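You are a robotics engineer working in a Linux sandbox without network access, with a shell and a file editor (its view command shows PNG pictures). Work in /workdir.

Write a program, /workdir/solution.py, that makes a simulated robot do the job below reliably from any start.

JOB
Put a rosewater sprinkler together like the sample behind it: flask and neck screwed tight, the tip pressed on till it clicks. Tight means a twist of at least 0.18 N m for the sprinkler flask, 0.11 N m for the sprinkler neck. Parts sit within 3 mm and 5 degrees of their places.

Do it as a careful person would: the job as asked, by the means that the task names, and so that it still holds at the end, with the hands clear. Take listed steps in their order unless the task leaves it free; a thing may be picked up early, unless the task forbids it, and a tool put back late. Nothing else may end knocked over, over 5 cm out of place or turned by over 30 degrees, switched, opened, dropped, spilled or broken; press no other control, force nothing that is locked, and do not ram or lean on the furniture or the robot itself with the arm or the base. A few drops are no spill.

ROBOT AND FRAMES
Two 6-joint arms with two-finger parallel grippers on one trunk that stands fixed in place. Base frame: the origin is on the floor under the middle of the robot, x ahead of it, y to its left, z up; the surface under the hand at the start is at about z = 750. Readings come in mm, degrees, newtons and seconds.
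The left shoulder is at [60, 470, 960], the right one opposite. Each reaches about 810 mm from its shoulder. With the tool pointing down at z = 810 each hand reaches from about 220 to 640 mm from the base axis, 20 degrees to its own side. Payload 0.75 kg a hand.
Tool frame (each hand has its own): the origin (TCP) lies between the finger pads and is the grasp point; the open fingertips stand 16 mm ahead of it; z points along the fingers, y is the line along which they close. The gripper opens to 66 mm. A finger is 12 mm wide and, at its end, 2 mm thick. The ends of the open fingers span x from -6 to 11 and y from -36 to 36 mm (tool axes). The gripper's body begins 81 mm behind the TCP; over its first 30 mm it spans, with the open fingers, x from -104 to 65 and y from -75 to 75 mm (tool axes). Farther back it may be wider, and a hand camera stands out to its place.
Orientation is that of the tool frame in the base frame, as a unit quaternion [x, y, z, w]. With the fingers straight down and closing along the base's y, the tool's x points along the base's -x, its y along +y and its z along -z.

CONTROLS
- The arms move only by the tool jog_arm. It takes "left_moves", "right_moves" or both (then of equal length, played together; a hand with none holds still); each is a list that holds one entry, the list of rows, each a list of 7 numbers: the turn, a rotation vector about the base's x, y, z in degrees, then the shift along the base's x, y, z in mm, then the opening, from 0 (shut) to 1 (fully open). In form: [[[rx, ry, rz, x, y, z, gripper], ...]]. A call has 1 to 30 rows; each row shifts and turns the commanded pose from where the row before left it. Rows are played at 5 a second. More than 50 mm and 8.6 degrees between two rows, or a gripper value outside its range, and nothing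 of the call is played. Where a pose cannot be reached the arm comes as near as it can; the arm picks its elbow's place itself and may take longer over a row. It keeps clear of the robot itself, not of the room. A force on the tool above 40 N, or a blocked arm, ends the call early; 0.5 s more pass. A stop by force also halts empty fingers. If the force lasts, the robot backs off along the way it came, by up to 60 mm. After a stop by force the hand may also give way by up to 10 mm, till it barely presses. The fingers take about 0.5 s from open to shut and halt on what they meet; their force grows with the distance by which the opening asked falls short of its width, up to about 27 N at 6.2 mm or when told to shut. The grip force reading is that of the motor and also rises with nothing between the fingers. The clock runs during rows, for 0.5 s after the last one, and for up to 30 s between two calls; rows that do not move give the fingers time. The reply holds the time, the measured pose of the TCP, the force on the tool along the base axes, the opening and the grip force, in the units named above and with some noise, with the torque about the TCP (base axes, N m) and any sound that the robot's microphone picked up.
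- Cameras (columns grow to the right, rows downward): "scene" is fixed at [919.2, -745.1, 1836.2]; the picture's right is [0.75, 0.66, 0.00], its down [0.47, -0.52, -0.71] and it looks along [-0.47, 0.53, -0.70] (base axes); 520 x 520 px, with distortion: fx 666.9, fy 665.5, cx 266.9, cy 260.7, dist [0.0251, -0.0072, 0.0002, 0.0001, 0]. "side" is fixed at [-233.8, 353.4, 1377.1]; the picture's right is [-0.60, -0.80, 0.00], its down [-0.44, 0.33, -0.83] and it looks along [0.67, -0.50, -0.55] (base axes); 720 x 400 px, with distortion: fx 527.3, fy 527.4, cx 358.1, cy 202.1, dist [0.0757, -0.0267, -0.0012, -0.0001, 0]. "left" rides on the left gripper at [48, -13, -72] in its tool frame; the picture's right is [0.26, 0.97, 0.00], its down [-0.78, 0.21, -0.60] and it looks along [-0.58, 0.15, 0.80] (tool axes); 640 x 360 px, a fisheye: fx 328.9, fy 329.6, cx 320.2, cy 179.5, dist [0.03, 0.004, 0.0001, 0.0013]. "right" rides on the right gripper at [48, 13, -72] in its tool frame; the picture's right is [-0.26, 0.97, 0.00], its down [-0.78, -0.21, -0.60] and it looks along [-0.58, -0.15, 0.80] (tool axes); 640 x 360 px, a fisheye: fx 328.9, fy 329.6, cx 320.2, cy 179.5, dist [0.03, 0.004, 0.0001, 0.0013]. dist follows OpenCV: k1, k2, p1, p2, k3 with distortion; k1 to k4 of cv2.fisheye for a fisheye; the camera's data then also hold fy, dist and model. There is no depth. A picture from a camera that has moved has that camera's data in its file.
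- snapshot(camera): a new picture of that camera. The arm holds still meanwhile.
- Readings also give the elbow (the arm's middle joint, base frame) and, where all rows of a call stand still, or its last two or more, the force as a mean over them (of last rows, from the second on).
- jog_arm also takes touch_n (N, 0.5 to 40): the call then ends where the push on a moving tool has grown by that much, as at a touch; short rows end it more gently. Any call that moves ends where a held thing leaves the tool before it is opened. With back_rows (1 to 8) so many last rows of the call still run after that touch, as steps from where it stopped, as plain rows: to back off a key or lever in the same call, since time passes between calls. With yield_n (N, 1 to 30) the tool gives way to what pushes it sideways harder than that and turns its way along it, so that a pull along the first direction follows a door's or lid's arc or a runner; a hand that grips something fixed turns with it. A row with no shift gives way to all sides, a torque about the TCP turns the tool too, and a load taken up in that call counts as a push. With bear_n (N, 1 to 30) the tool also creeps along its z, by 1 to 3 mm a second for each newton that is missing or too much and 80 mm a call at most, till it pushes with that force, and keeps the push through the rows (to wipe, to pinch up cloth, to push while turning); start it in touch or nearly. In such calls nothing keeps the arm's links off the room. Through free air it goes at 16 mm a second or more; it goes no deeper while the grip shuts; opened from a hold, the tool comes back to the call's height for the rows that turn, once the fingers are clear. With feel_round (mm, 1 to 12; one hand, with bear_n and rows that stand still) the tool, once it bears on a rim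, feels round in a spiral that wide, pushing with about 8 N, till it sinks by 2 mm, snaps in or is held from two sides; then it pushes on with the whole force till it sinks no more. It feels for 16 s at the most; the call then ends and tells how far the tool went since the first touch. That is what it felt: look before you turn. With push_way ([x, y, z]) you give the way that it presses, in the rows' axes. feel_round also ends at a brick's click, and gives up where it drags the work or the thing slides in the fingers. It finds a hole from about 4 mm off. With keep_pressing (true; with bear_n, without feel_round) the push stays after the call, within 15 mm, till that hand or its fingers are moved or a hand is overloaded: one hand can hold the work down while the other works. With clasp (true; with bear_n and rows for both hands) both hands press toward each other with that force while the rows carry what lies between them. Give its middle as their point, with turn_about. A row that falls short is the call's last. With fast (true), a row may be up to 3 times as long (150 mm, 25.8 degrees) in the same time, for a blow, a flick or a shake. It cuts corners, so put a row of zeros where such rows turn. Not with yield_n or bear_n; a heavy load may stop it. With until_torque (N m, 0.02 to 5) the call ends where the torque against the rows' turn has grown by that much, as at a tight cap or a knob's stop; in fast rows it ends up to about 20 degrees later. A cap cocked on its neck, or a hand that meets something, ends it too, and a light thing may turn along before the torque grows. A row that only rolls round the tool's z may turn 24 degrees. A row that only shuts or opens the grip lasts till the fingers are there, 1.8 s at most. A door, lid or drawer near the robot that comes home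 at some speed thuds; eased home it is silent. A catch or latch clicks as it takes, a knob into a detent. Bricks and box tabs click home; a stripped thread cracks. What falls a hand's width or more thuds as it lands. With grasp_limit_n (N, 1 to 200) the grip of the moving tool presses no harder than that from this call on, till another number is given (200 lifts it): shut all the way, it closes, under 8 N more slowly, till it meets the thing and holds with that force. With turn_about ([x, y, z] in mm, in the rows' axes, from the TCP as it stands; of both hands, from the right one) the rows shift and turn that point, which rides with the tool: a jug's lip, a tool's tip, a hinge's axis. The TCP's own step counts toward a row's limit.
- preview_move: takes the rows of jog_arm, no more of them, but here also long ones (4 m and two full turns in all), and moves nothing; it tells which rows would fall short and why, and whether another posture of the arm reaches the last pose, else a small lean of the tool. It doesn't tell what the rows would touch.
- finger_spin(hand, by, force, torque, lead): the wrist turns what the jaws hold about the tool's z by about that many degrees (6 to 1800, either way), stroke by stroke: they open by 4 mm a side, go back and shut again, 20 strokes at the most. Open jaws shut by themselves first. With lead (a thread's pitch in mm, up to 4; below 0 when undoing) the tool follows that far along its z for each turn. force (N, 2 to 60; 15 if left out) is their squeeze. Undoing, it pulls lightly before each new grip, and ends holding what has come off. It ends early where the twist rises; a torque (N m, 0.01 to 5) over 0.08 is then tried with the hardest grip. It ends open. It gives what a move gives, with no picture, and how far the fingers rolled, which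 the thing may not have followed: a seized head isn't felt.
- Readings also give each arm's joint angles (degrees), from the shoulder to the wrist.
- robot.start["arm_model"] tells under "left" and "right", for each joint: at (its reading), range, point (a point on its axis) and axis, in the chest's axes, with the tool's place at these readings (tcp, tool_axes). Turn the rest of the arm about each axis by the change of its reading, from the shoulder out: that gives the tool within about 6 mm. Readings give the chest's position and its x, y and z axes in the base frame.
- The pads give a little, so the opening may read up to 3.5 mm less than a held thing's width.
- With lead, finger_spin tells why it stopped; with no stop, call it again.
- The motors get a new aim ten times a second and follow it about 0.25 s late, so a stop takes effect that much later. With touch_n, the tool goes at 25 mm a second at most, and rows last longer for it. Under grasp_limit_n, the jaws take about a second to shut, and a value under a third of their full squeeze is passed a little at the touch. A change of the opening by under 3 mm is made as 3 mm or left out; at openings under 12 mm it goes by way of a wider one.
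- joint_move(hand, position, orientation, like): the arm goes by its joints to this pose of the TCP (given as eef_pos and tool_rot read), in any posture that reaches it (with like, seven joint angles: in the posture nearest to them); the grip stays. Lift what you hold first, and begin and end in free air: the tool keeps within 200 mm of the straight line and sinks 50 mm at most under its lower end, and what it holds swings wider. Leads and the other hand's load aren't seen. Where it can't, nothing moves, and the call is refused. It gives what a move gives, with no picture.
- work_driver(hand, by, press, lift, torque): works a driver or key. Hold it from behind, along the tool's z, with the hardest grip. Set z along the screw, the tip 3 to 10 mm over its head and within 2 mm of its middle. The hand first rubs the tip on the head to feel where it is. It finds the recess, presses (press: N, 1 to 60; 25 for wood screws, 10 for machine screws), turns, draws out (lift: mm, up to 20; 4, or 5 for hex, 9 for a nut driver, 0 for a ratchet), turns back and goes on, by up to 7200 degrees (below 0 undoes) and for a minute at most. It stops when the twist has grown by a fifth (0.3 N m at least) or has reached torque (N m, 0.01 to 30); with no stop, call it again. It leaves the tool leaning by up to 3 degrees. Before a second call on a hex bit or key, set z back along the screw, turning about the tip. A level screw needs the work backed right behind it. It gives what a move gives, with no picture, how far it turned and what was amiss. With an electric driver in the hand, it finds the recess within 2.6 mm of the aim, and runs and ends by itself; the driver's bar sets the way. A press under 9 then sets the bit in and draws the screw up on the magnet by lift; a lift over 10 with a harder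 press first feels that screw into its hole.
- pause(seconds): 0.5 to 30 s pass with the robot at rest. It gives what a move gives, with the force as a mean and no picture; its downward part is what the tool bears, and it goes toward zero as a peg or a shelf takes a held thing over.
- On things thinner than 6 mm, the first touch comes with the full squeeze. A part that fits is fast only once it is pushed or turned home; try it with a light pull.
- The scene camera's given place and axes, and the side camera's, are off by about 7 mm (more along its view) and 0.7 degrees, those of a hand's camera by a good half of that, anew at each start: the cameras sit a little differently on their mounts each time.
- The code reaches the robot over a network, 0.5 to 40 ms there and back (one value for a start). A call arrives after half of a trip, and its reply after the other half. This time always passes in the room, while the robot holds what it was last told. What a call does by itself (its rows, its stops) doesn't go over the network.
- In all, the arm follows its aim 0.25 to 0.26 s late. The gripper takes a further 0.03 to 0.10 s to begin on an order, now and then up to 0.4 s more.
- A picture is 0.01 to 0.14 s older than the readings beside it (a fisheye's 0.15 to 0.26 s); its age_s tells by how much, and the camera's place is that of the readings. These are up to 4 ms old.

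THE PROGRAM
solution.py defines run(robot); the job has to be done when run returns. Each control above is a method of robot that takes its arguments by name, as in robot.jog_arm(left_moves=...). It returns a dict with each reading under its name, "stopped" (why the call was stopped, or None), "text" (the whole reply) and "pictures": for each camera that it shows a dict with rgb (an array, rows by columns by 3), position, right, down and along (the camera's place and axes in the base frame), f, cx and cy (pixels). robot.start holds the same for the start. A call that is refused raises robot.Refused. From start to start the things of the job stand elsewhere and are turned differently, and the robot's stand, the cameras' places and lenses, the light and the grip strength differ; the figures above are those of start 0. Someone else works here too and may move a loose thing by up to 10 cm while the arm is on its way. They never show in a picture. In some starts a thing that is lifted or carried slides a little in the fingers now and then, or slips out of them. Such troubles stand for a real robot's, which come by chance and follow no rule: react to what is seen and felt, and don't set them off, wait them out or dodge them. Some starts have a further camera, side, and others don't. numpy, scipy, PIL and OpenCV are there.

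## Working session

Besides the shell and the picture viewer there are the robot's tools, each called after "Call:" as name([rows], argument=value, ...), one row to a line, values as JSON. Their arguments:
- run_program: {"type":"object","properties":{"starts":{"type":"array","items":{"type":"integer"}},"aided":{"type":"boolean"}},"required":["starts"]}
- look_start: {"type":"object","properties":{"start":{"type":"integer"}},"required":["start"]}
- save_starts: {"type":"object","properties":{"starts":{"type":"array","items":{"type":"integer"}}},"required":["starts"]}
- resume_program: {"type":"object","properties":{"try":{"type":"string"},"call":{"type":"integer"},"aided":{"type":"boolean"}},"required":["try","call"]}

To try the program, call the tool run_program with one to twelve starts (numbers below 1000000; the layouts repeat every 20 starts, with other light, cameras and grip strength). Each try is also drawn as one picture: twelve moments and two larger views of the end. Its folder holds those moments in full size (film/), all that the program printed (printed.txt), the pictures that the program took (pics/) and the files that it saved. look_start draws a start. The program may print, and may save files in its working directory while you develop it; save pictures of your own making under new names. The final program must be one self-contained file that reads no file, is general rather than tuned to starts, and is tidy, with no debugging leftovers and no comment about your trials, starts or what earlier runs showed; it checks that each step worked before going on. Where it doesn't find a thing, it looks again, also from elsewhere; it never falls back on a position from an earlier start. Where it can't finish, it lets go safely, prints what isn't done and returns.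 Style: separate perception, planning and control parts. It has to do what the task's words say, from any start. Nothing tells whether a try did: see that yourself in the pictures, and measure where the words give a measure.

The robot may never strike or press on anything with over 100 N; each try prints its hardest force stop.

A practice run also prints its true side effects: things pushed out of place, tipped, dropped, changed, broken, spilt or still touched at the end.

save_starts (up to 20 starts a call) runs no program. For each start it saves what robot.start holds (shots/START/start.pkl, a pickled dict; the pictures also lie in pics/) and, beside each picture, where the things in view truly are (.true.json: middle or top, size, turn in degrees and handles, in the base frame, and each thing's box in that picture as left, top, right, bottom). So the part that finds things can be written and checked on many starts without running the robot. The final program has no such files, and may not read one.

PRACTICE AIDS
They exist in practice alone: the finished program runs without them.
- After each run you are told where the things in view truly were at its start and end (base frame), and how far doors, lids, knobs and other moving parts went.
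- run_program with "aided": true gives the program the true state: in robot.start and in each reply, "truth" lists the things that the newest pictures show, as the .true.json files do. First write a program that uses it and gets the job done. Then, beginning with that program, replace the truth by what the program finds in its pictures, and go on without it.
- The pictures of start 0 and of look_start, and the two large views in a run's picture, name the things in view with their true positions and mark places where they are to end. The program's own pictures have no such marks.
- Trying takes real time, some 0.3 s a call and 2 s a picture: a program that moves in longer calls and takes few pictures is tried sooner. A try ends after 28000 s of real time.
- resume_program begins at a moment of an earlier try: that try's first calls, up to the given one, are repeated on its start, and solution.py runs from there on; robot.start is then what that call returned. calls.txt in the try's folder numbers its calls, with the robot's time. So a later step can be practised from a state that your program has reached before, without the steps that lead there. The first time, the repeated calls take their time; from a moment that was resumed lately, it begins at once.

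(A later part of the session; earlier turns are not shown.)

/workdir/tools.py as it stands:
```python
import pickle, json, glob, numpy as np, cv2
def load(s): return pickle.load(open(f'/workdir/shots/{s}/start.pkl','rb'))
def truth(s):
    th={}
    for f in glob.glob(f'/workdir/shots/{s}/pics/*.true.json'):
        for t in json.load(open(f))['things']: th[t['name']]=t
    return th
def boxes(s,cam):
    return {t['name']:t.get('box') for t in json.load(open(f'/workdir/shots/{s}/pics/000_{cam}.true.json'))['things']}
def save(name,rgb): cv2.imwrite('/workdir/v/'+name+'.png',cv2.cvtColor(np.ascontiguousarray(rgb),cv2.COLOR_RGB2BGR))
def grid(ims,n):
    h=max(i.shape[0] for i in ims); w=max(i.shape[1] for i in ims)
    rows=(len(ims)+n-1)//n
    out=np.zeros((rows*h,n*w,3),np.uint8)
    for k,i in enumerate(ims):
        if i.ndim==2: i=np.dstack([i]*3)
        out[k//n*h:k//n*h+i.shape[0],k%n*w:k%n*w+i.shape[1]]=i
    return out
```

View /workdir/v/a.png

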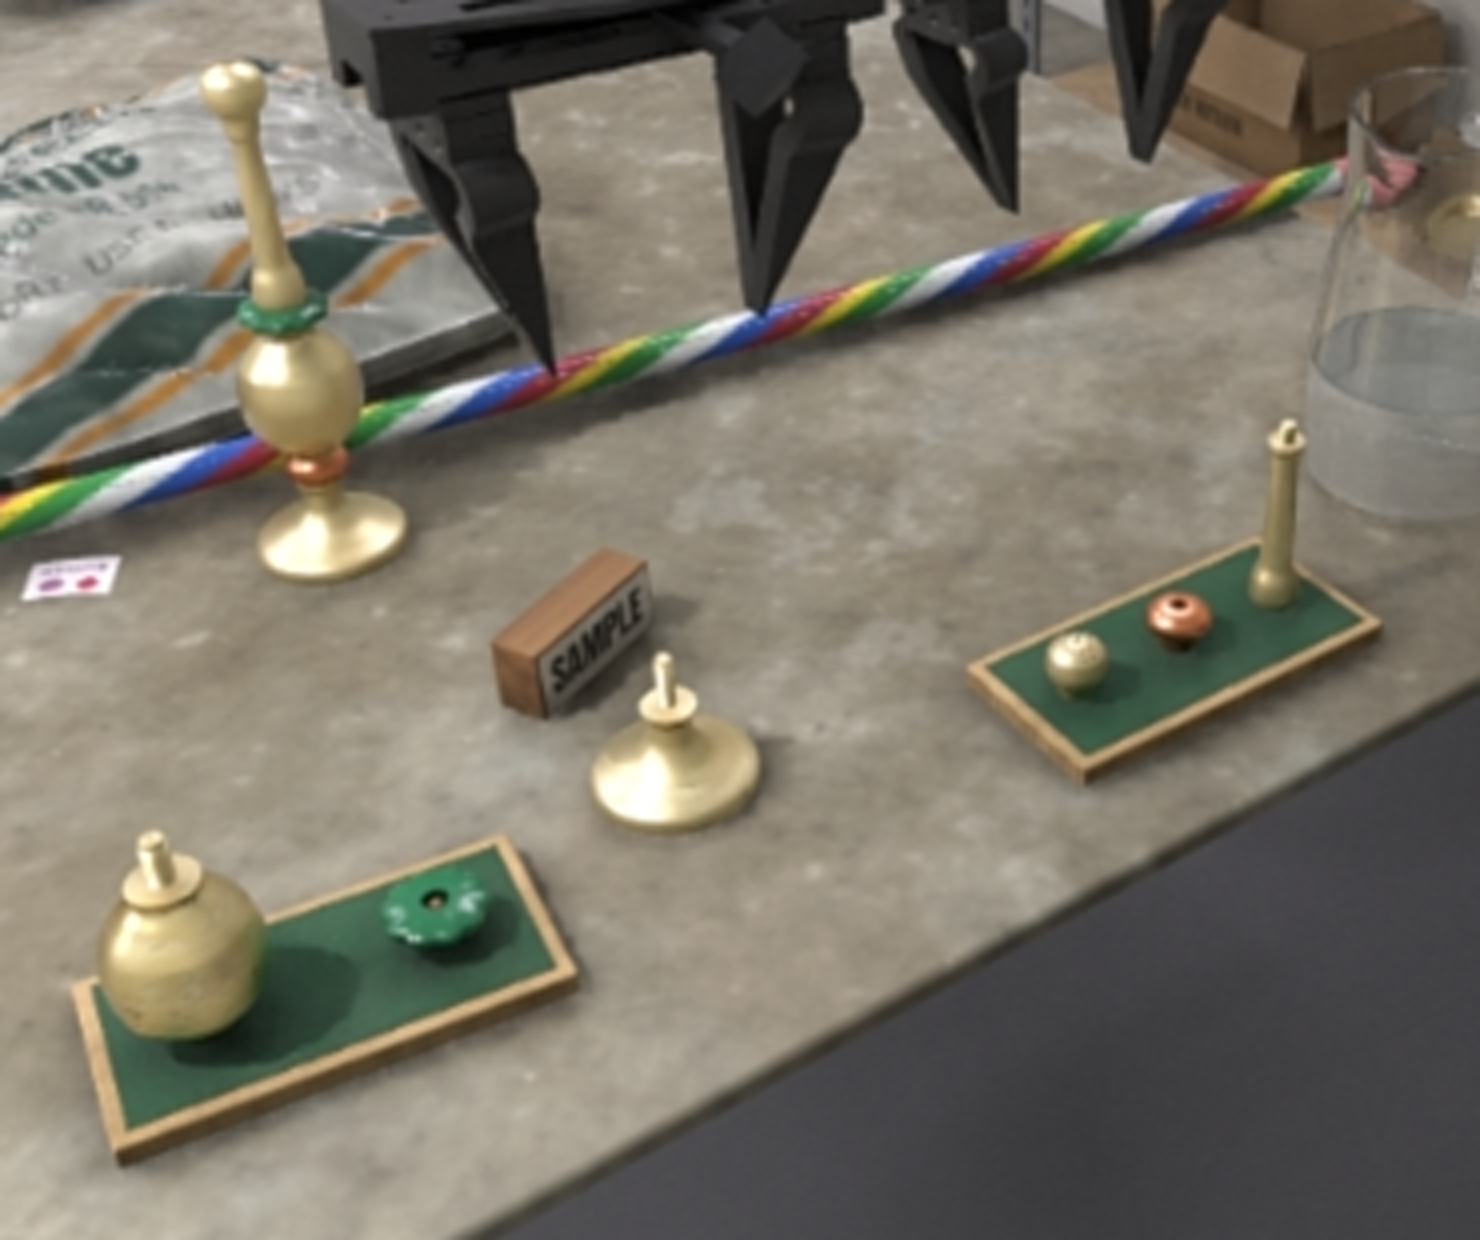

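View /workdir/v/b.png

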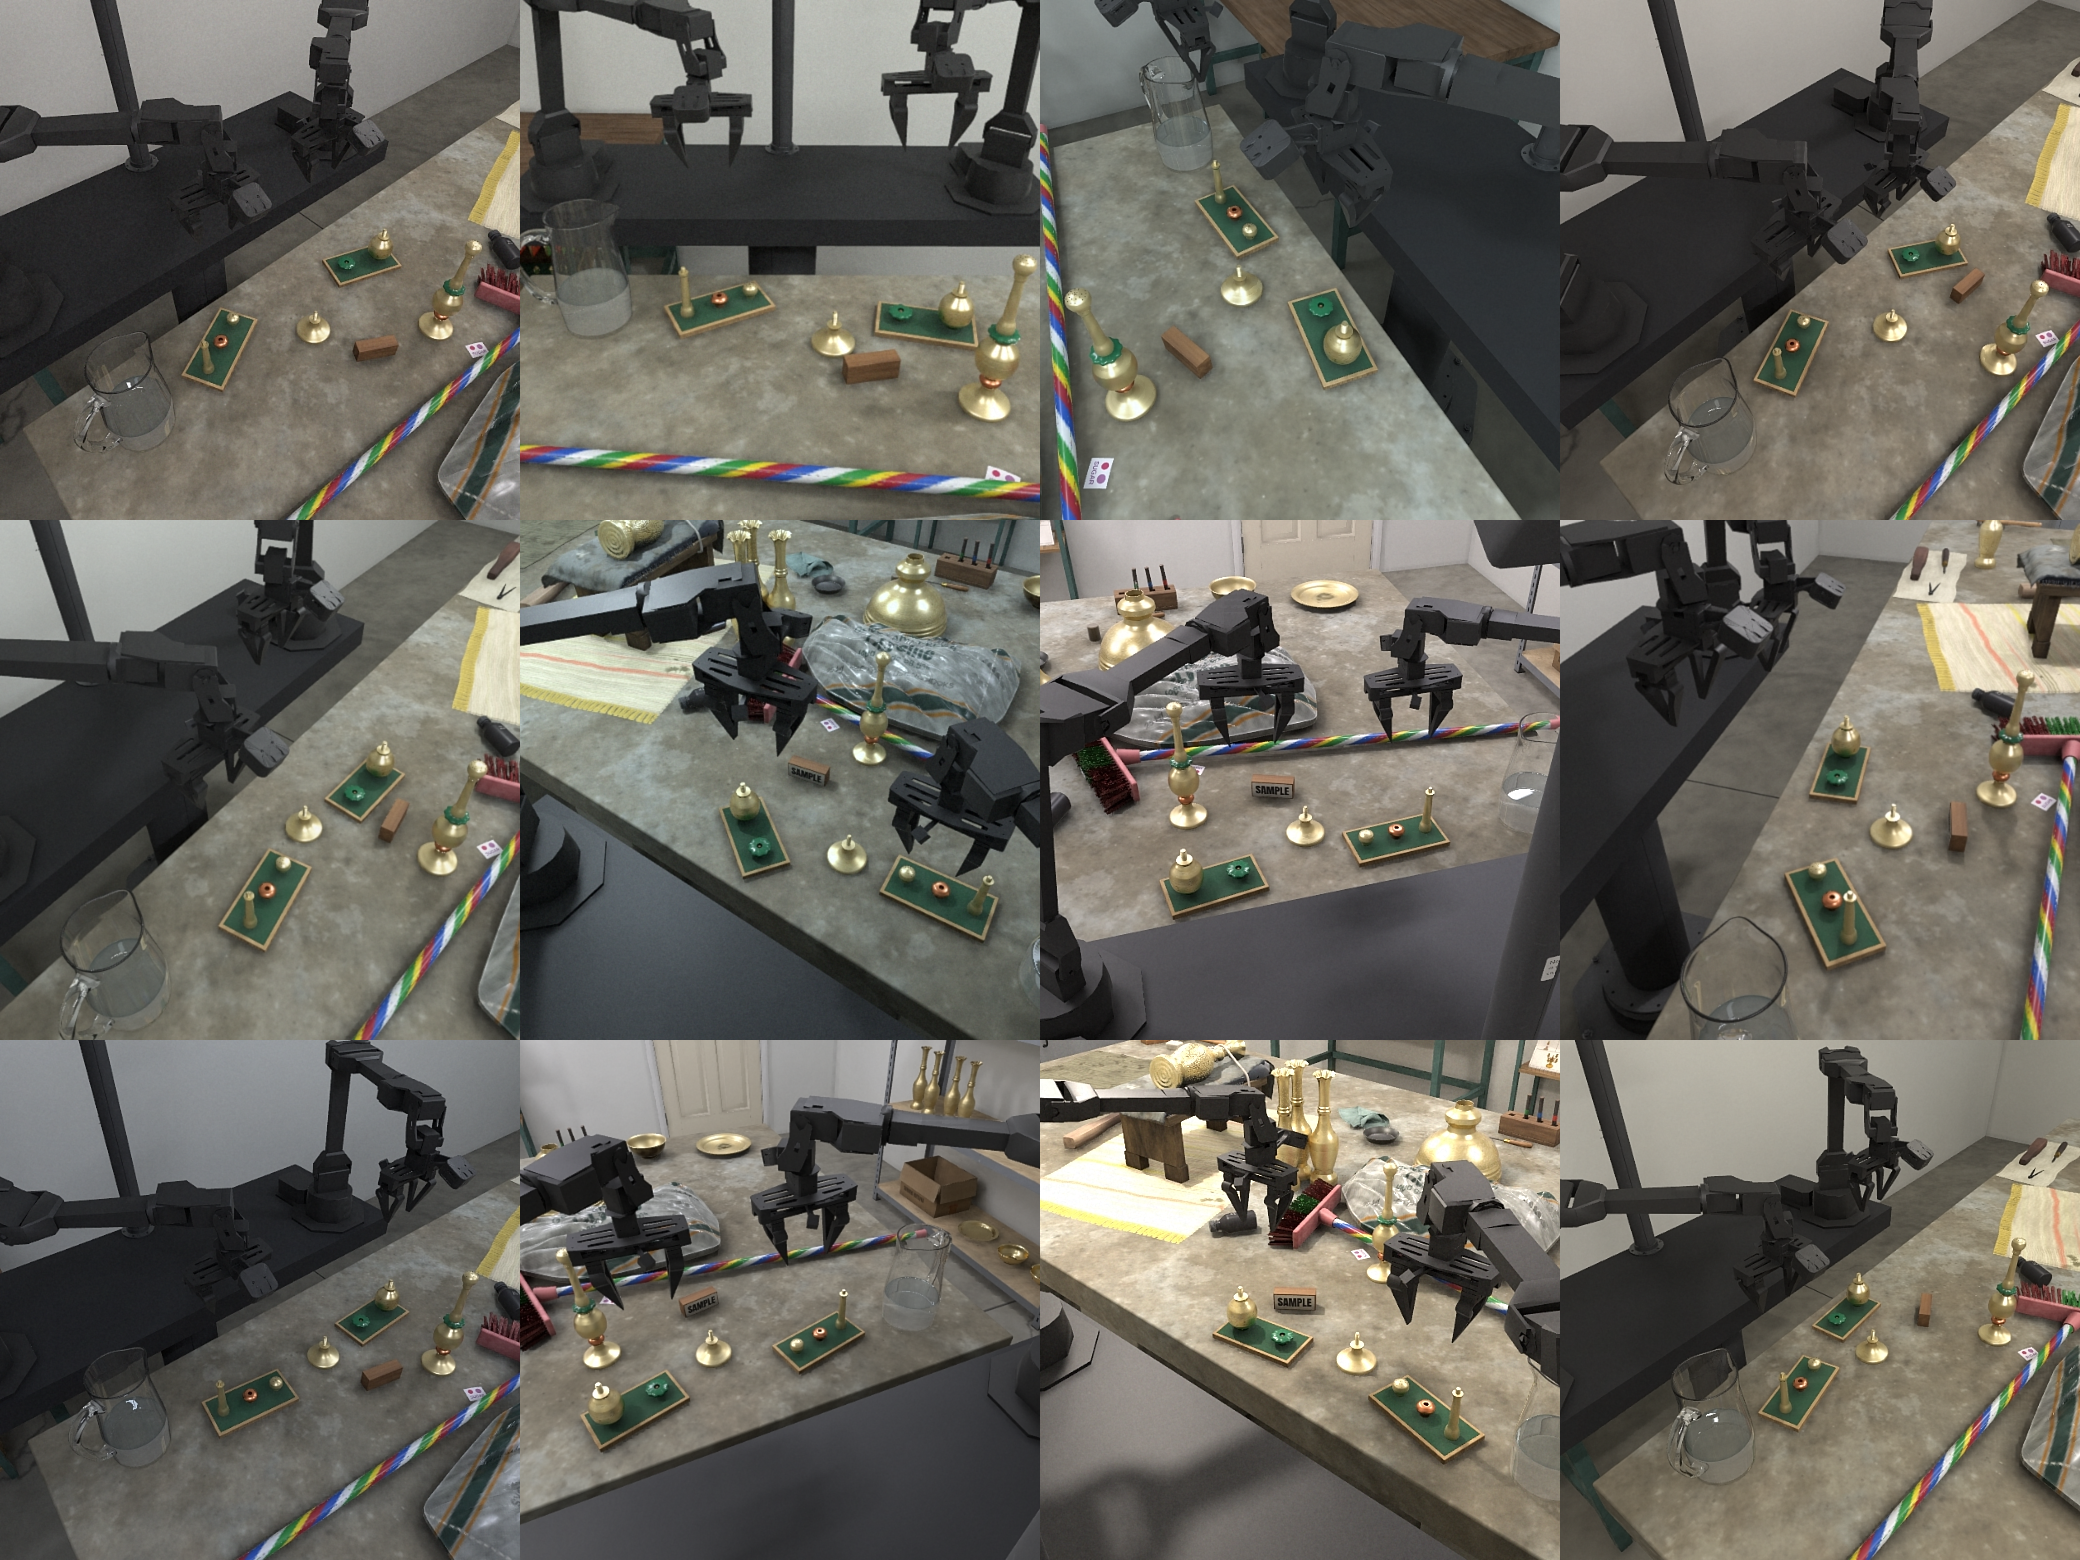

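View /workdir/v/c.png

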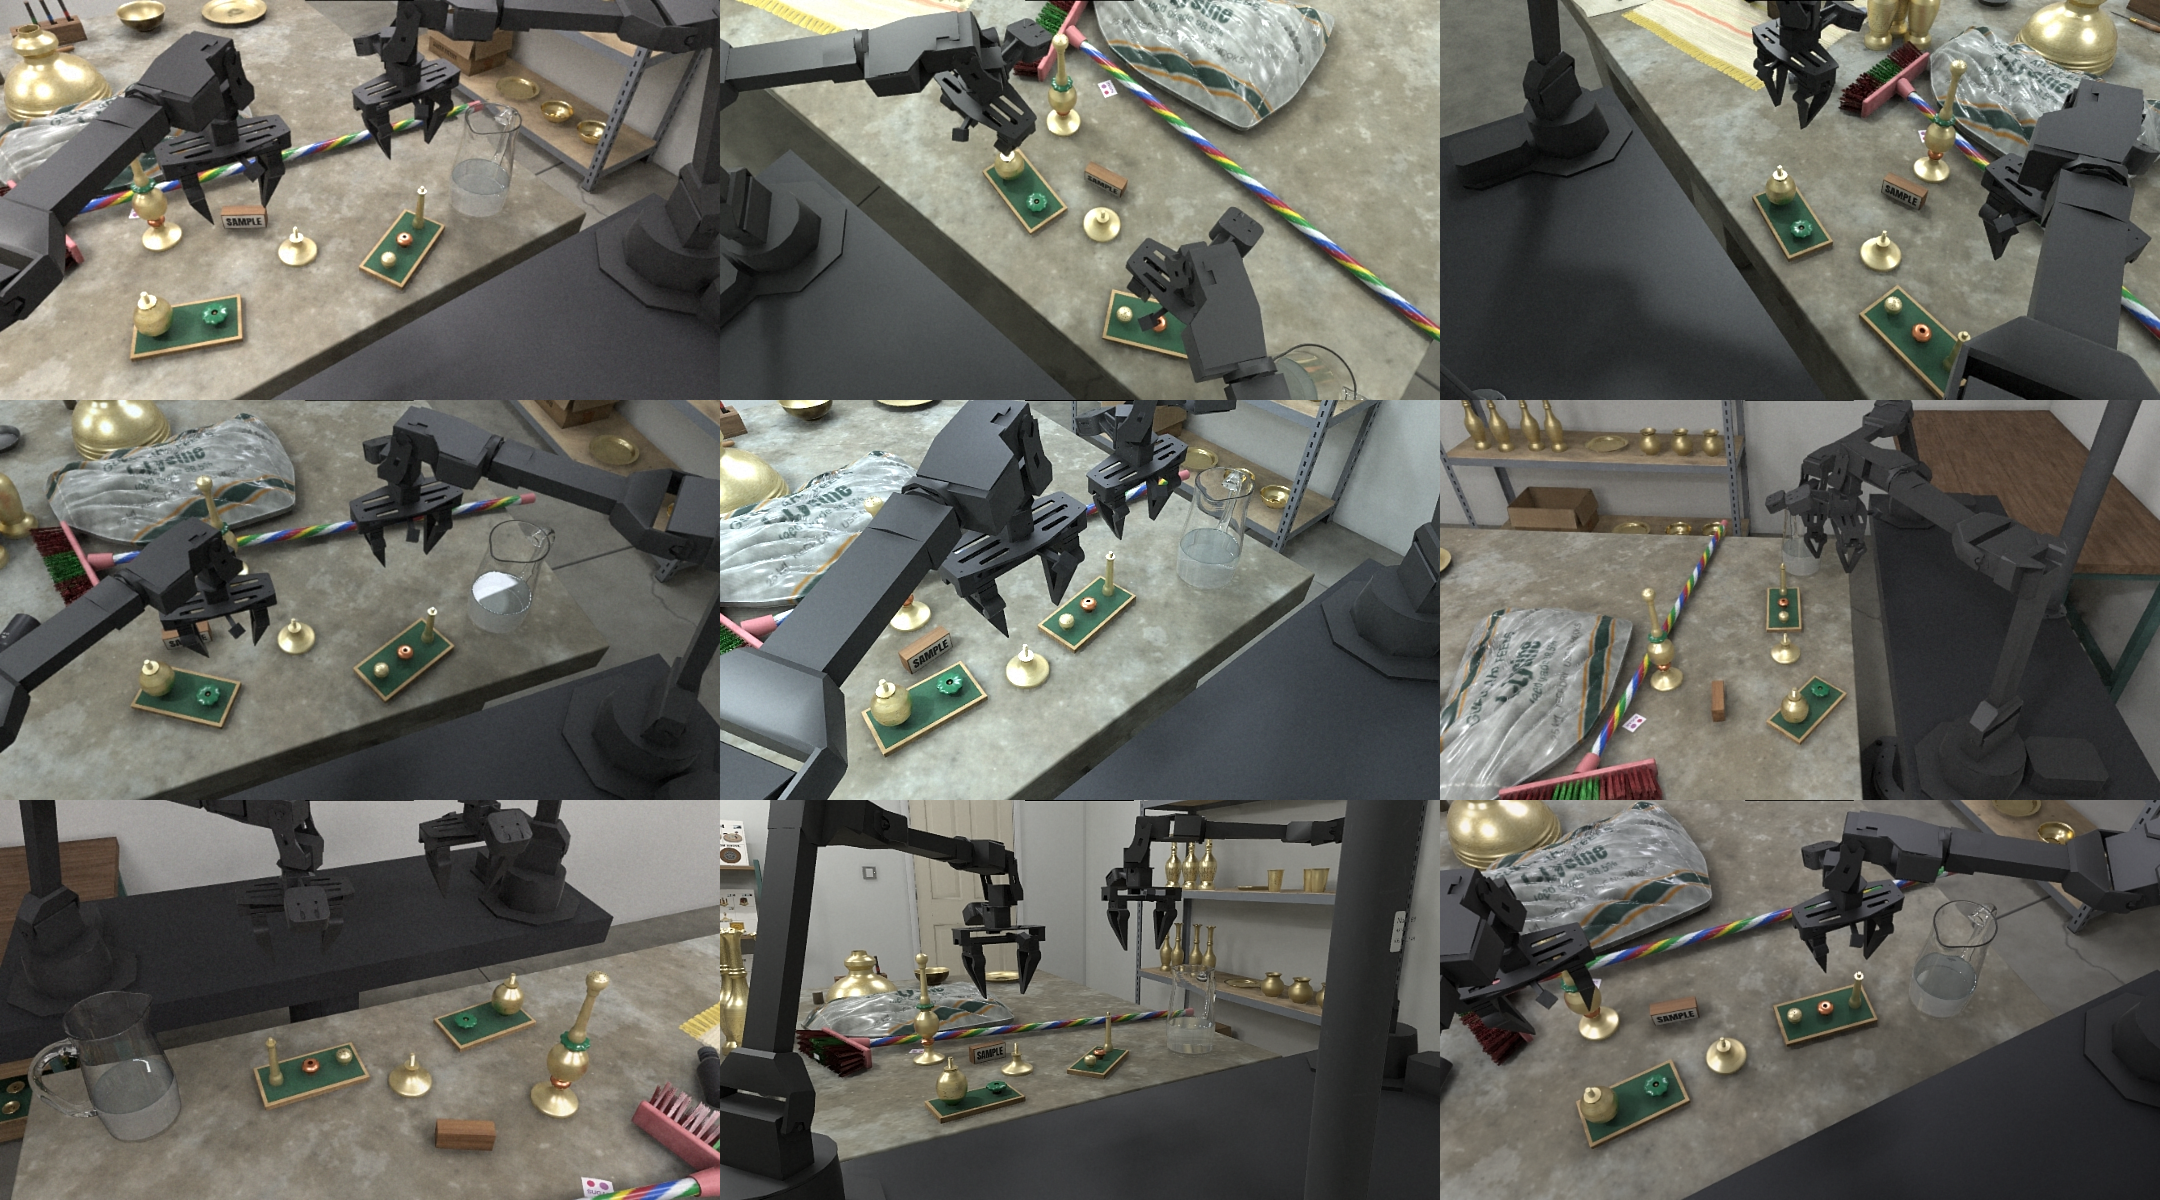

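```bash
cd /workdir; python3 -c "
from tools import *
from scipy.spatial.transform import Rotation as R
np.set_printoptions(precision=2,suppress=True,linewidth=200)
for s in range(20):
    st=load(s)
    for h in ['left','right']:
        p=st['pictures'][h]; Rt=R.from_quat(st[h+'_tool_rot']).as_matrix()
        if h=='left' or s<3: print(s,h,Rt.T@(p['position']-st[h+'_eef_pos']),Rt.T@p['right'],Rt.T@p['along'],p['f'],p['cx'],p['cy'],p['dist'],p['model'],p['rgb'].shape)
for s in range(20):
    st=load(s)
    p=st['pictures']['scene']; q=st['pictures']['side']; print(s,p['position'],p['f'],p['rgb'].shape,p['model'],'|',q['position'],q['f'],q['rgb'].shape,q['model'])
save('b',grid([load(k)['pictures'][h]['rgb'] for k in [1,2,6,8] for h in ['left','right']],2))
"
```

```text
0 left [ 49.   -13.62 -72.88] [ 0.26  0.97 -0.  ] [-0.58  0.15  0.8 ] 328.9 320.2 179.5 [0.03 0.   0.   0.  ] fisheye (360, 640, 3)
0 right [ 48.05  12.51 -72.88] [-0.26  0.97 -0.  ] [-0.58 -0.15  0.8 ] 328.9 320.2 179.5 [0.03 0.   0.   0.  ] fisheye (360, 640, 3)
1 left [ 47.82 -11.82 -72.58] [0.26 0.97 0.  ] [-0.58  0.15  0.8 ] 328.9 320.2 179.5 [0.03 0.   0.   0.  ] fisheye (360, 640, 3)
1 right [ 48.58  12.72 -72.57] [-0.26  0.97 -0.  ] [-0.58 -0.15  0.8 ] 328.9 320.2 179.5 [0.03 0.   0.   0.  ] fisheye (360, 640, 3)
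2 left [ 49.23 -13.22 -72.82] [ 0.26  0.97 -0.  ] [-0.58  0.15  0.8 ] 328.9 320.2 179.5 [0.03 0.   0.   0.  ] fisheye (360, 640, 3)
2 right [ 48.33  12.27 -72.69] [-0.25  0.97  0.  ] [-0.58 -0.15  0.8 ] 328.9 320.2 179.5 [0.03 0.   0.   0.  ] fisheye (360, 640, 3)
3 left [ 48.58 -11.87 -72.69] [ 0.26  0.97 -0.  ] [-0.58  0.15  0.8 ] 328.9 320.2 179.5 [0.03 0.   0.   0.  ] fisheye (360, 640, 3)
4 left [ 47.51 -11.86 -72.69] [ 0.26  0.97 -0.  ] [-0.58  0.15  0.8 ] 328.9 320.2 179.5 [0.03 0.   0.   0.  ] fisheye (360, 640, 3)
5 left [ 49.27 -12.88 -72.5 ] [0.26 0.97 0.  ] [-0.58  0.15  0.8 ] 328.9 320.2 179.5 [0.03 0.   0.   0.  ] fisheye (360, 640, 3)
6 left [ 48.86 -11.83 -72.56] [ 0.26  0.97 -0.  ] [-0.58  0.15  0.8 ] 328.9 320.2 179.5 [0.03 0.   0.   0.  ] fisheye (360, 640, 3)
7 left [ 47.8  -12.28 -72.5 ] [0.26 0.97 0.  ] [-0.58  0.15  0.8 ] 328.9 320.2 179.5 [0.03 0.   0.   0.  ] fisheye (360, 640, 3)
8 left [ 49.07 -13.13 -72.53] [0.26 0.97 0.  ] [-0.58  0.15  0.8 ] 328.9 320.2 179.5 [0.03 0.   0.   0.  ] fisheye (360, 640, 3)
9 left [ 48.85 -12.71 -72.62] [0.26 0.97 0.  ] [-0.58  0.15  0.8 ] 328.9 320.2 179.5 [0.03 0.   0.   0.  ] fisheye (360, 640, 3)
10 left [ 48.97 -14.07 -72.56] [ 0.26  0.97 -0.  ] [-0.58  0.15  0.8 ] 328.9 320.2 179.5 [0.03 0.   0.   0.  ] fisheye (360, 640, 3)
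11 left [ 49.49 -12.26 -72.29] [0.25 0.97 0.  ] [-0.58  0.15  0.8 ] 328.9 320.2 179.5 [0.03 0.   0.   0.  ] fisheye (360, 640, 3)
12 left [ 49.05 -12.22 -72.77] [0.26 0.97 0.  ] [-0.58  0.15  0.8 ] 328.9 320.2 179.5 [0.03 0.   0.   0.  ] fisheye (360, 640, 3)
13 left [ 49.05 -12.96 -72.9 ] [0.26 0.97 0.  ] [-0.58  0.15  0.8 ] 328.9 320.2 179.5 [0.03 0.   0.   0.  ] fisheye (360, 640, 3)
14 left [ 49.02 -13.52 -72.48] [ 0.26  0.97 -0.  ] [-0.58  0.15  0.8 ] 328.9 320.2 179.5 [0.03 0.   0.   0.  ] fisheye (360, 640, 3)
15 left [ 48.66 -12.07 -72.74] [ 0.26  0.97 -0.  ] [-0.58  0.15  0.8 ] 328.9 320.2 179.5 [0.03 0.   0.   0.  ] fisheye (360, 640, 3)
16 left [ 48.43 -11.86 -72.65] [0.26 0.97 0.  ] [-0.58  0.15  0.8 ] 328.9 320.2 179.5 [0.03 0.   0.   0.  ] fisheye (360, 640, 3)
17 left [ 47.35 -13.01 -72.84] [ 0.26  0.97 -0.  ] [-0.58  0.15  0.8 ] 328.9 320.2 179.5 [0.03 0.   0.   0.  ] fisheye (360, 640, 3)
18 left [ 48.28 -11.67 -72.89] [ 0.26  0.97 -0.  ] [-0.57  0.15  0.8 ] 328.9 320.2 179.5 [0.03 0.   0.   0.  ] fisheye (360, 640, 3)
19 left [ 47.73 -12.32 -72.47] [0.26 0.97 0.  ] [-0.58  0.15  0.8 ] 328.9 320.2 179.5 [0.03 0.   0.   0.  ] fisheye (360, 640, 3)
0 [ 919.2 -745.1 1836.2] 666.9 (520, 520, 3) radial | [-233.8  353.4 1377.1] 527.3 (400, 720, 3) radial
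1 [ 798.9 -450.9 1575.1] 453.9 (520, 520, 3) radial | [-169.8  253.  1501.9] 527.3 (400, 720, 3) radial
2 [1146.2  -17.  1360.5] 545.5 (520, 520, 3) radial | [ 121.8 -136.3 1713.4] 527.3 (400, 720, 3) radial
3 [ 591.   513.  1473.3] 520.9 (520, 520, 3) radial | [  -4.8 -432.6 1517.5] 527.3 (400, 720, 3) radial
4 [ 722.7 -525.3 1617.6] 475.4 (520, 520, 3) radial | [-113.    33.2 1617.4] 527.3 (400, 720, 3) radial
5 [ 718.1 -521.5 1544.6] 501.7 (520, 520, 3) radial | [ -63.7  279.  1459. ] 527.3 (400, 720, 3) radial
6 [ -95.8 -129.9 1554.1] 522.8 (520, 520, 3) radial | [ 347.8 1040.6 1642.1] 527.3 (400, 720, 3) radial
7 [-544.6  308.8 1638.7] 708.7 (520, 520, 3) radial | [ 951.2 -218.7 1427.4] 527.3 (400, 720, 3) radial
8 [ 659.3 -685.3 1427. ] 566.4 (520, 520, 3) radial | [-483.2  428.8 1183.4] 527.3 (400, 720, 3) radial
9 [ 858.9 -368.5 1538.4] 451.7 (520, 520, 3) radial | [ -58.1  217.9 1615. ] 527.3 (400, 720, 3) radial
10 [-227.3  124.6 1447.4] 465.6 (520, 520, 3) radial | [1006.4 -294.3 1447.3] 527.3 (400, 720, 3) radial
11 [-329.6 -470.2 1573.9] 708.7 (520, 520, 3) radial | [ 791.3  681.2 1379.9] 430.9 (400, 720, 3) radial
12 [ 861.7 -564.1 1493.4] 478.8 (520, 520, 3) radial | [-212.8 -194.9 1439.2] 527.3 (400, 720, 3) radial
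13 [-335.5   98.  1345.7] 592.5 (520, 520, 3) radial | [ 643.2 -701.1 1345.8] 527.3 (400, 720, 3) radial
14 [ 886.8 -610.6 1438.2] 501.9 (520, 520, 3) radial | [-398.5  285.3 1650.7] 527.3 (400, 720, 3) radial
15 [ 848.7 -704.1 1775.5] 708.7 (520, 520, 3) radial | [ -28.5  -21.4 1595.7] 527.3 (400, 720, 3) radial
16 [-125.6    5.5 1494.9] 250.2 (520, 520, 3) radial | [ 971.9  -80.1 1576.4] 527.3 (400, 720, 3) radial
17 [-270.1   76.8 1348.5] 698.3 (520, 520, 3) radial | [ 298.3 -744.8 1348.4] 527.3 (400, 720, 3) radial
18 [ 636.9 -627.  1552.3] 482.3 (520, 520, 3) radial | [-630.3  319.6 2037.5] 527.3 (400, 720, 3) radial
19 [1149.  -236.3 1340.5] 449.5 (520, 520, 3) radial | [-316.3  142.8 1340.7] 527.3 (400, 720, 3) radial
```

View /workdir/v/b.png

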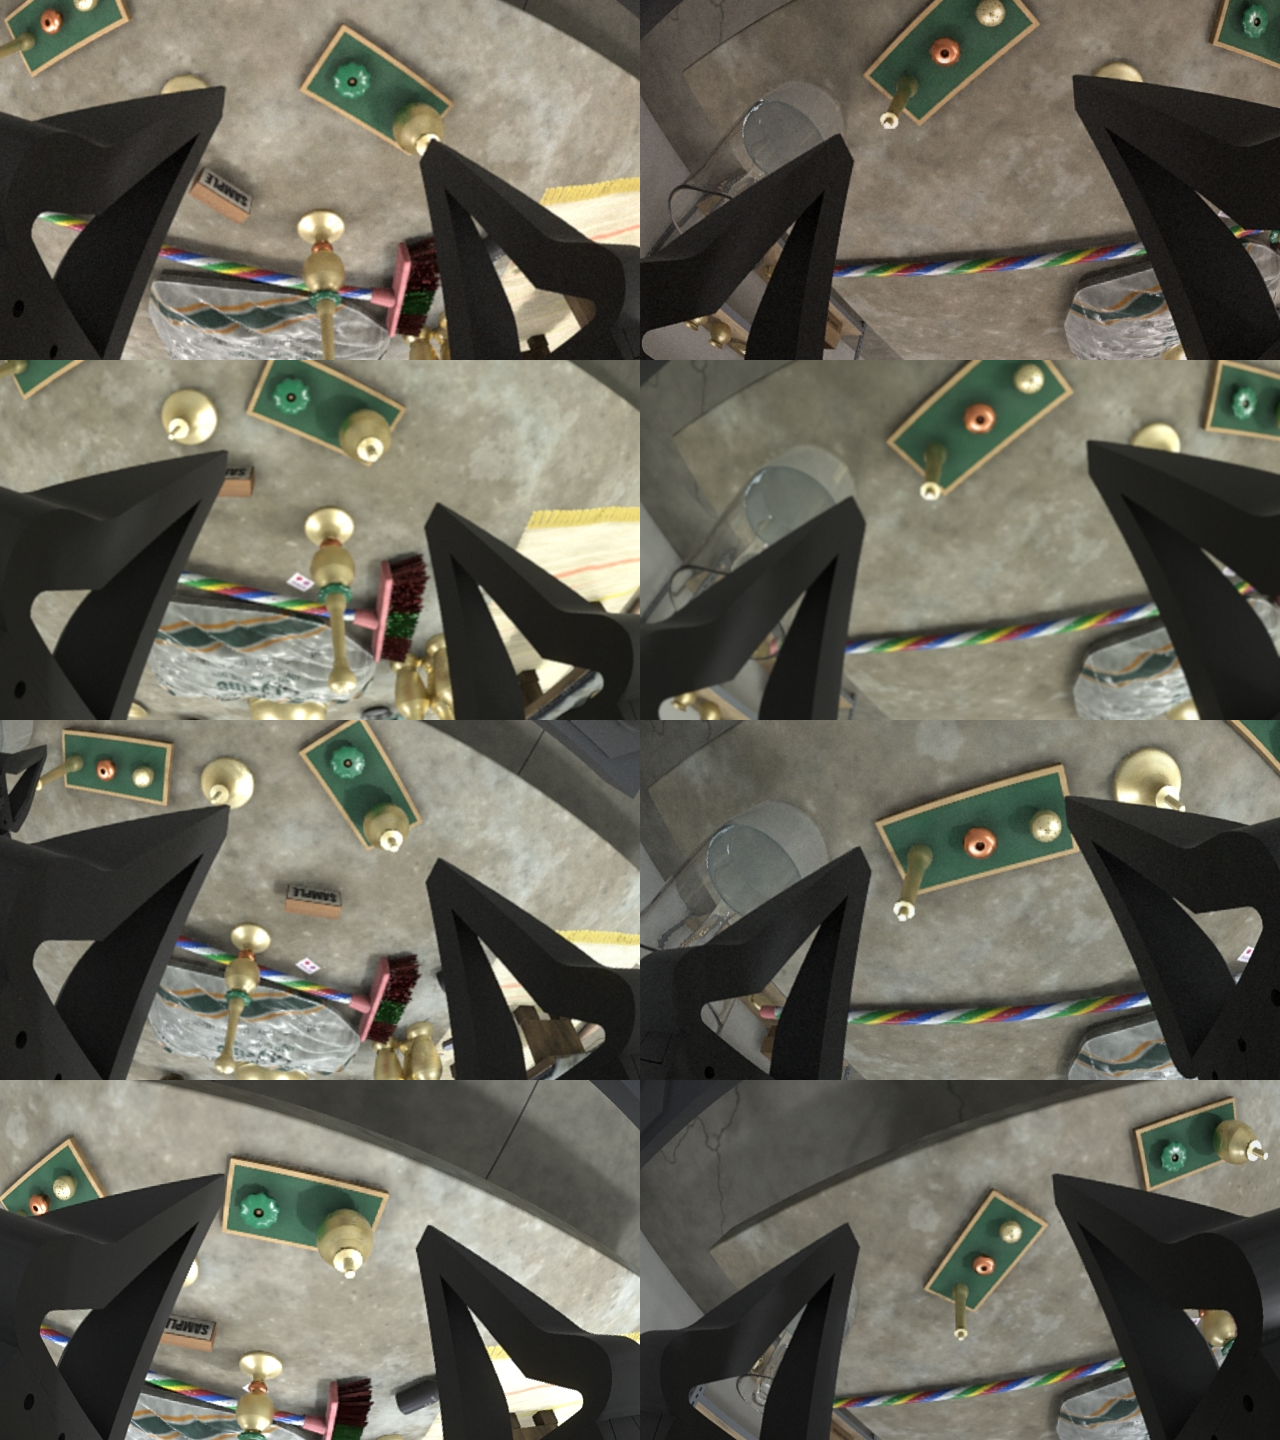

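```bash
cd /workdir; cat > devlib.py <<'E'
import numpy as np, pickle, os, time
from scipy.spatial.transform import Rotation as Rot
np.set_printoptions(precision=2,suppress=True,linewidth=200)
DOWN=np.diag([-1.,1.,-1.])
def rot(axis,deg): return Rot.from_rotvec(np.radians(deg)*np.eye(3)['xyz'.index(axis)]).as_matrix()
def rv(M): return np.degrees(Rot.from_matrix(M).as_rotvec())
class Dev:
    def __init__(s,robot):
        s.r=robot; s.last=robot.start; s.log=[('start',{},robot.start)]
        s.cmd={h:s.pose(h) for h in ('left','right')}; s.g={h:min(1.,robot.start[h+'_finger_gap']/66) for h in ('left','right')}
    def pose(s,h): return np.array(s.last[h+'_eef_pos'],float),Rot.from_quat(s.last[h+'_tool_rot']).as_matrix()
    def call(s,name,**k):
        r=getattr(s.r,name)(**k); s.log.append((name,k,r))
        if 'left_eef_pos' in r: s.last=r
        return r
    def rows(s,h,p,R,g=None,step=40,astep=8,frm=None):
        p0,R0=frm or s.cmd[h]; d=np.array(p)-p0; w=rv(R@R0.T)
        n=int(max(1,np.ceil(np.linalg.norm(d)/step),np.ceil(np.linalg.norm(w)/astep)))
        if g is not None: s.g[h]=g
        s.cmd[h]=(np.array(p,float),R)
        return [[*map(float,w/n),*map(float,d/n),float(s.g[h])] for _ in range(n)]
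    def go(s,h,p,R,g=None,step=40,astep=8,tail=0,frm=None,**k):
        rows=s.rows(h,p,R,g,step,astep,frm)+[[0,0,0,0,0,0,float(s.g[h])]]*tail
        while rows:
            r=s.call('jog_arm',**{h+'_moves':[rows[:30]]},**k); rows=rows[30:]
            if r['stopped']: break
        return r
    def show(s,h,tag=''):
        p,R=s.pose(h); c,C=s.cmd[h]; L=s.last
        print(tag,h,'t',L['clock'],'pos',p,'err',p-c,'rot',rv(R@C.T),'F',L[h+'_force'],'T',L[h+'_torque'],'gap',L[h+'_finger_gap'],L[h+'_finger_force'],'stop',L['stopped'])
    def snap(s,c): return s.call('snapshot',camera=c)
    def dump(s,name='log.pkl'): pickle.dump(s.log,open(name,'wb'))
E
cat > mk.sh <<'E'
#!/bin/bash
cat "$@" > /workdir/solution.py
E
chmod +x mk.sh
cat > e1.py <<'E'
def run(robot):
    print(os.getcwd(), os.listdir('.'), os.path.exists('/workdir/devlib.py'), os.cpu_count())
    d=Dev(robot)
    T={t['name']:np.array(t['centre']) for t in robot.start['truth']} if isinstance(robot.start['truth'],list) else None
    print(T)
    foot=T['sprinkler foot']
    r=d.go('right',[300,-200,1000],DOWN); d.show('right'); print(r['text']); print(r.keys(), list(r['pictures']))
    r=d.go('left',[foot[0],foot[1],900],DOWN); d.show('left')
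    r=d.call('pause',seconds=1.0); d.show('left'); print(r['text'])
    t=time.time(); r=d.snap('left'); print(time.time()-t, r['text'], r.keys())
    r=d.go('left',[foot[0],foot[1],900],DOWN); d.show('left','zero row')
    r=d.go('left',[foot[0],foot[1],900],DOWN); d.show('left','zero row')
    for k in range(6):
        r=d.go('left',[foot[0]+k+1,foot[1],900],DOWN); d.show('left','x+1')
    for k in range(6):
        r=d.go('left',[foot[0]+5-k,foot[1],900],DOWN); d.show('left','x-1')
    for k in range(6):
        r=d.go('left',[foot[0],foot[1],900+k+1],DOWN); d.show('left','z+1')
    r=d.go('left',[foot[0],foot[1],860],DOWN); d.show('left'); d.snap('left')
    d.dump()
E
./mk.sh devlib.py e1.py
```

```text
(no output)
```

Call:
run_program(starts=[0], aided=true)

```text
start 0: the program ran to its end; ended at 21 s after 26 calls; force stops 0; side effects: none; picture: runs/002_start0/film.png
truly, at the start (base frame, mm): sprinkler foot middle [413.0, 57.0, 783.0], turned 80.0 degrees; copper bead middle [344.0, -173.0, 777.0], turned 89.0 degrees; green petal collar middle [376.0, 181.0, 775.0], turned 82.0 degrees; sprinkler flask middle [388.0, 270.0, 808.0], turned 82.0 degrees; sprinkler neck middle [343.0, -233.0, 811.0], turned 89.0 degrees; pierced sprinkler tip middle [344.0, -113.0, 776.0], turned 89.0 degrees; long peg board middle [344.0, -173.0, 764.0], turned -91.0 degrees; sample sign middle [511.0, 54.0, 769.0], turned -65.0 degrees; water jug middle [400.0, -400.0, 855.0], turned -70.0 degrees; small peg board middle [382.0, 226.0, 764.0], turned -98.0 degrees; sample sprinkler middle [674.0, 107.0, 879.0], turned 65.0 degrees
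truly, at the end (base frame, mm): sprinkler foot middle [413.0, 57.0, 783.0], turned 80.0 degrees; copper bead middle [344.0, -173.0, 777.0], turned 89.0 degrees; green petal collar middle [376.0, 181.0, 775.0], turned 82.0 degrees; sprinkler flask middle [388.0, 270.0, 808.0], turned 82.0 degrees; sprinkler neck middle [343.0, -233.0, 811.0], turned 89.0 degrees; pierced sprinkler tip middle [344.0, -113.0, 776.0], turned 89.0 degrees; sample sign middle [511.0, 54.0, 769.0], turned -65.0 degrees; small peg board middle [382.0, 226.0, 764.0], turned -98.0 degrees; long peg board middle [344.0, -173.0, 764.0], turned -91.0 degrees; water jug middle [400.0, -400.0, 855.0], turned -70.0 degrees; sample sprinkler middle [674.0, 107.0, 879.0], turned 65.0 degrees; white paper wrapper middle [721.0, 222.0, 751.0], its own corners [[725.0, 197.0, 750.0], [744.0, 233.0, 750.0], [717.0, 247.0, 750.0], [699.0, 212.0, 750.0]], 100% lying open; red and green broom middle [765.0, -71.0, 774.0], turned 16.0 degrees
-5.  -0.1 -1.3] rot [-0.11  0.23 -0.11] F [-7.7, 8.2, -1.9] T [-0.17, -0.09, 0.02] gap 66.1 0.0 stop None
x+1 left t 9.6 pos [411.7  57.7 898.3] err [-5.3  0.7 -1.7] rot [-0.11  0.23 -0.11] F [-8.5, 9.0, -0.7] T [-0.09, -0.09, 0.03] gap 66.1 0.1 stop None
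x+1 left t 10.3 pos [414.2  57.6 897.8] err [-3.8  0.6 -2.2] rot [-0.23  0.23 -0.11] F [-8.1, 8.5, -1.5] T [-0.15, -0.12, 0.03] gap 66.1 0.0 stop None
x+1 left t 11.0 pos [415.2  57.8 898.4] err [-3.8  0.8 -1.6] rot [-0.23  0.23 -0.11] F [-7.6, 9.2, -2.3] T [-0.15, -0.11, 0.04] gap 66.1 0.1 stop None
x-1 left t 11.8 pos [415.6  57.5 898. ] err [-2.4  0.5 -2. ] rot [-0.23  0.23 -0.11] F [-0.1, 0.0, 0.0] T [0.02, 0.03, 0.03] gap 66.1 0.0 stop None
x-1 left t 12.5 pos [415.7  57.8 897.9] err [-1.3  0.8 -2.1] rot [-0.23  0.23 -0.11] F [1.3, -2.2, 1.4] T [0.06, 0.04, -0.01] gap 66.1 0.0 stop None
x-1 left t 13.3 pos [415.6  57.8 897.8] err [-0.4  0.8 -2.2] rot [-0.23  0.23 -0.11] F [2.3, -2.6, 1.4] T [0.05, 0.09, -0.05] gap 66.1 0.0 stop None
x-1 left t 14.0 pos [414.5  58.7 895.5] err [-0.5  1.7 -4.5] rot [ 0.11  0.34 -0.11] F [5.2, -4.9, 1.4] T [0.15, 0.09, 0.01] gap 66.1 0.1 stop None
x-1 left t 14.8 pos [413.1  59.9 892.3] err [-0.9  2.9 -7.7] rot [0.34 0.57 0.  ] F [6.2, -8.3, -0.1] T [0.11, 0.17, 0.02] gap 66.1 0.0 stop None
x-1 left t 15.5 pos [413.   59.8 892.2] err [ 0.   2.8 -7.8] rot [0.34 0.57 0.  ] F [5.7, -7.2, 0.8] T [0.09, 0.14, 0.02] gap 66.1 0.1 stop None
z+1 left t 16.2 pos [412.1  60.  890.8] err [ -0.9   3.  -10.2] rot [0.46 0.8  0.  ] F [2.6, -2.7, -1.6] T [-0.06, 0.0, -0.03] gap 66.1 0.1 stop None
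z+1 left t 17.0 pos [411.9  59.8 890.9] err [ -1.1   2.8 -11.1] rot [0.46 0.69 0.  ] F [0.5, -0.1, -1.5] T [-0.15, -0.1, 0.01] gap 66.1 0.0 stop None
z+1 left t 17.7 pos [411.5  60.3 891. ] err [ -1.5   3.3 -12. ] rot [0.57 0.8  0.  ] F [-0.1, 0.7, -3.7] T [-0.14, -0.13, -0.01] gap 66.1 0.0 stop None
z+1 left t 18.5 pos [411.5  60.4 892.2] err [ -1.5   3.4 -11.8] rot [0.57 0.92 0.  ] F [-3.1, 3.0, -2.8] T [-0.17, -0.13, -0.01] gap 66.1 0.1 stop None
z+1 left t 19.2 pos [411.6  60.3 892.4] err [ -1.4   3.3 -12.6] rot [ 0.57  0.8  -0.11] F [4.1, -3.3, -1.0] T [-0.06, -0.01, 0.01] gap 66.1 0.0 stop None
z+1 left t 19.9 pos [411.5  60.4 892.6] err [ -1.5   3.4 -13.4] rot [ 0.69  0.92 -0.11] F [0.9, -0.8, -2.7] T [-0.14, -0.12, 0.01] gap 66.1 0.1 stop None
 left t 20.9 pos [412.6  58.5 863.7] err [-0.4  1.5  3.7] rot [-0.46 -0.11 -0.11] F [1.0, -1.7, 1.9] T [0.1, 0.12, -0.01] gap 66.1 0.1 stop None
```

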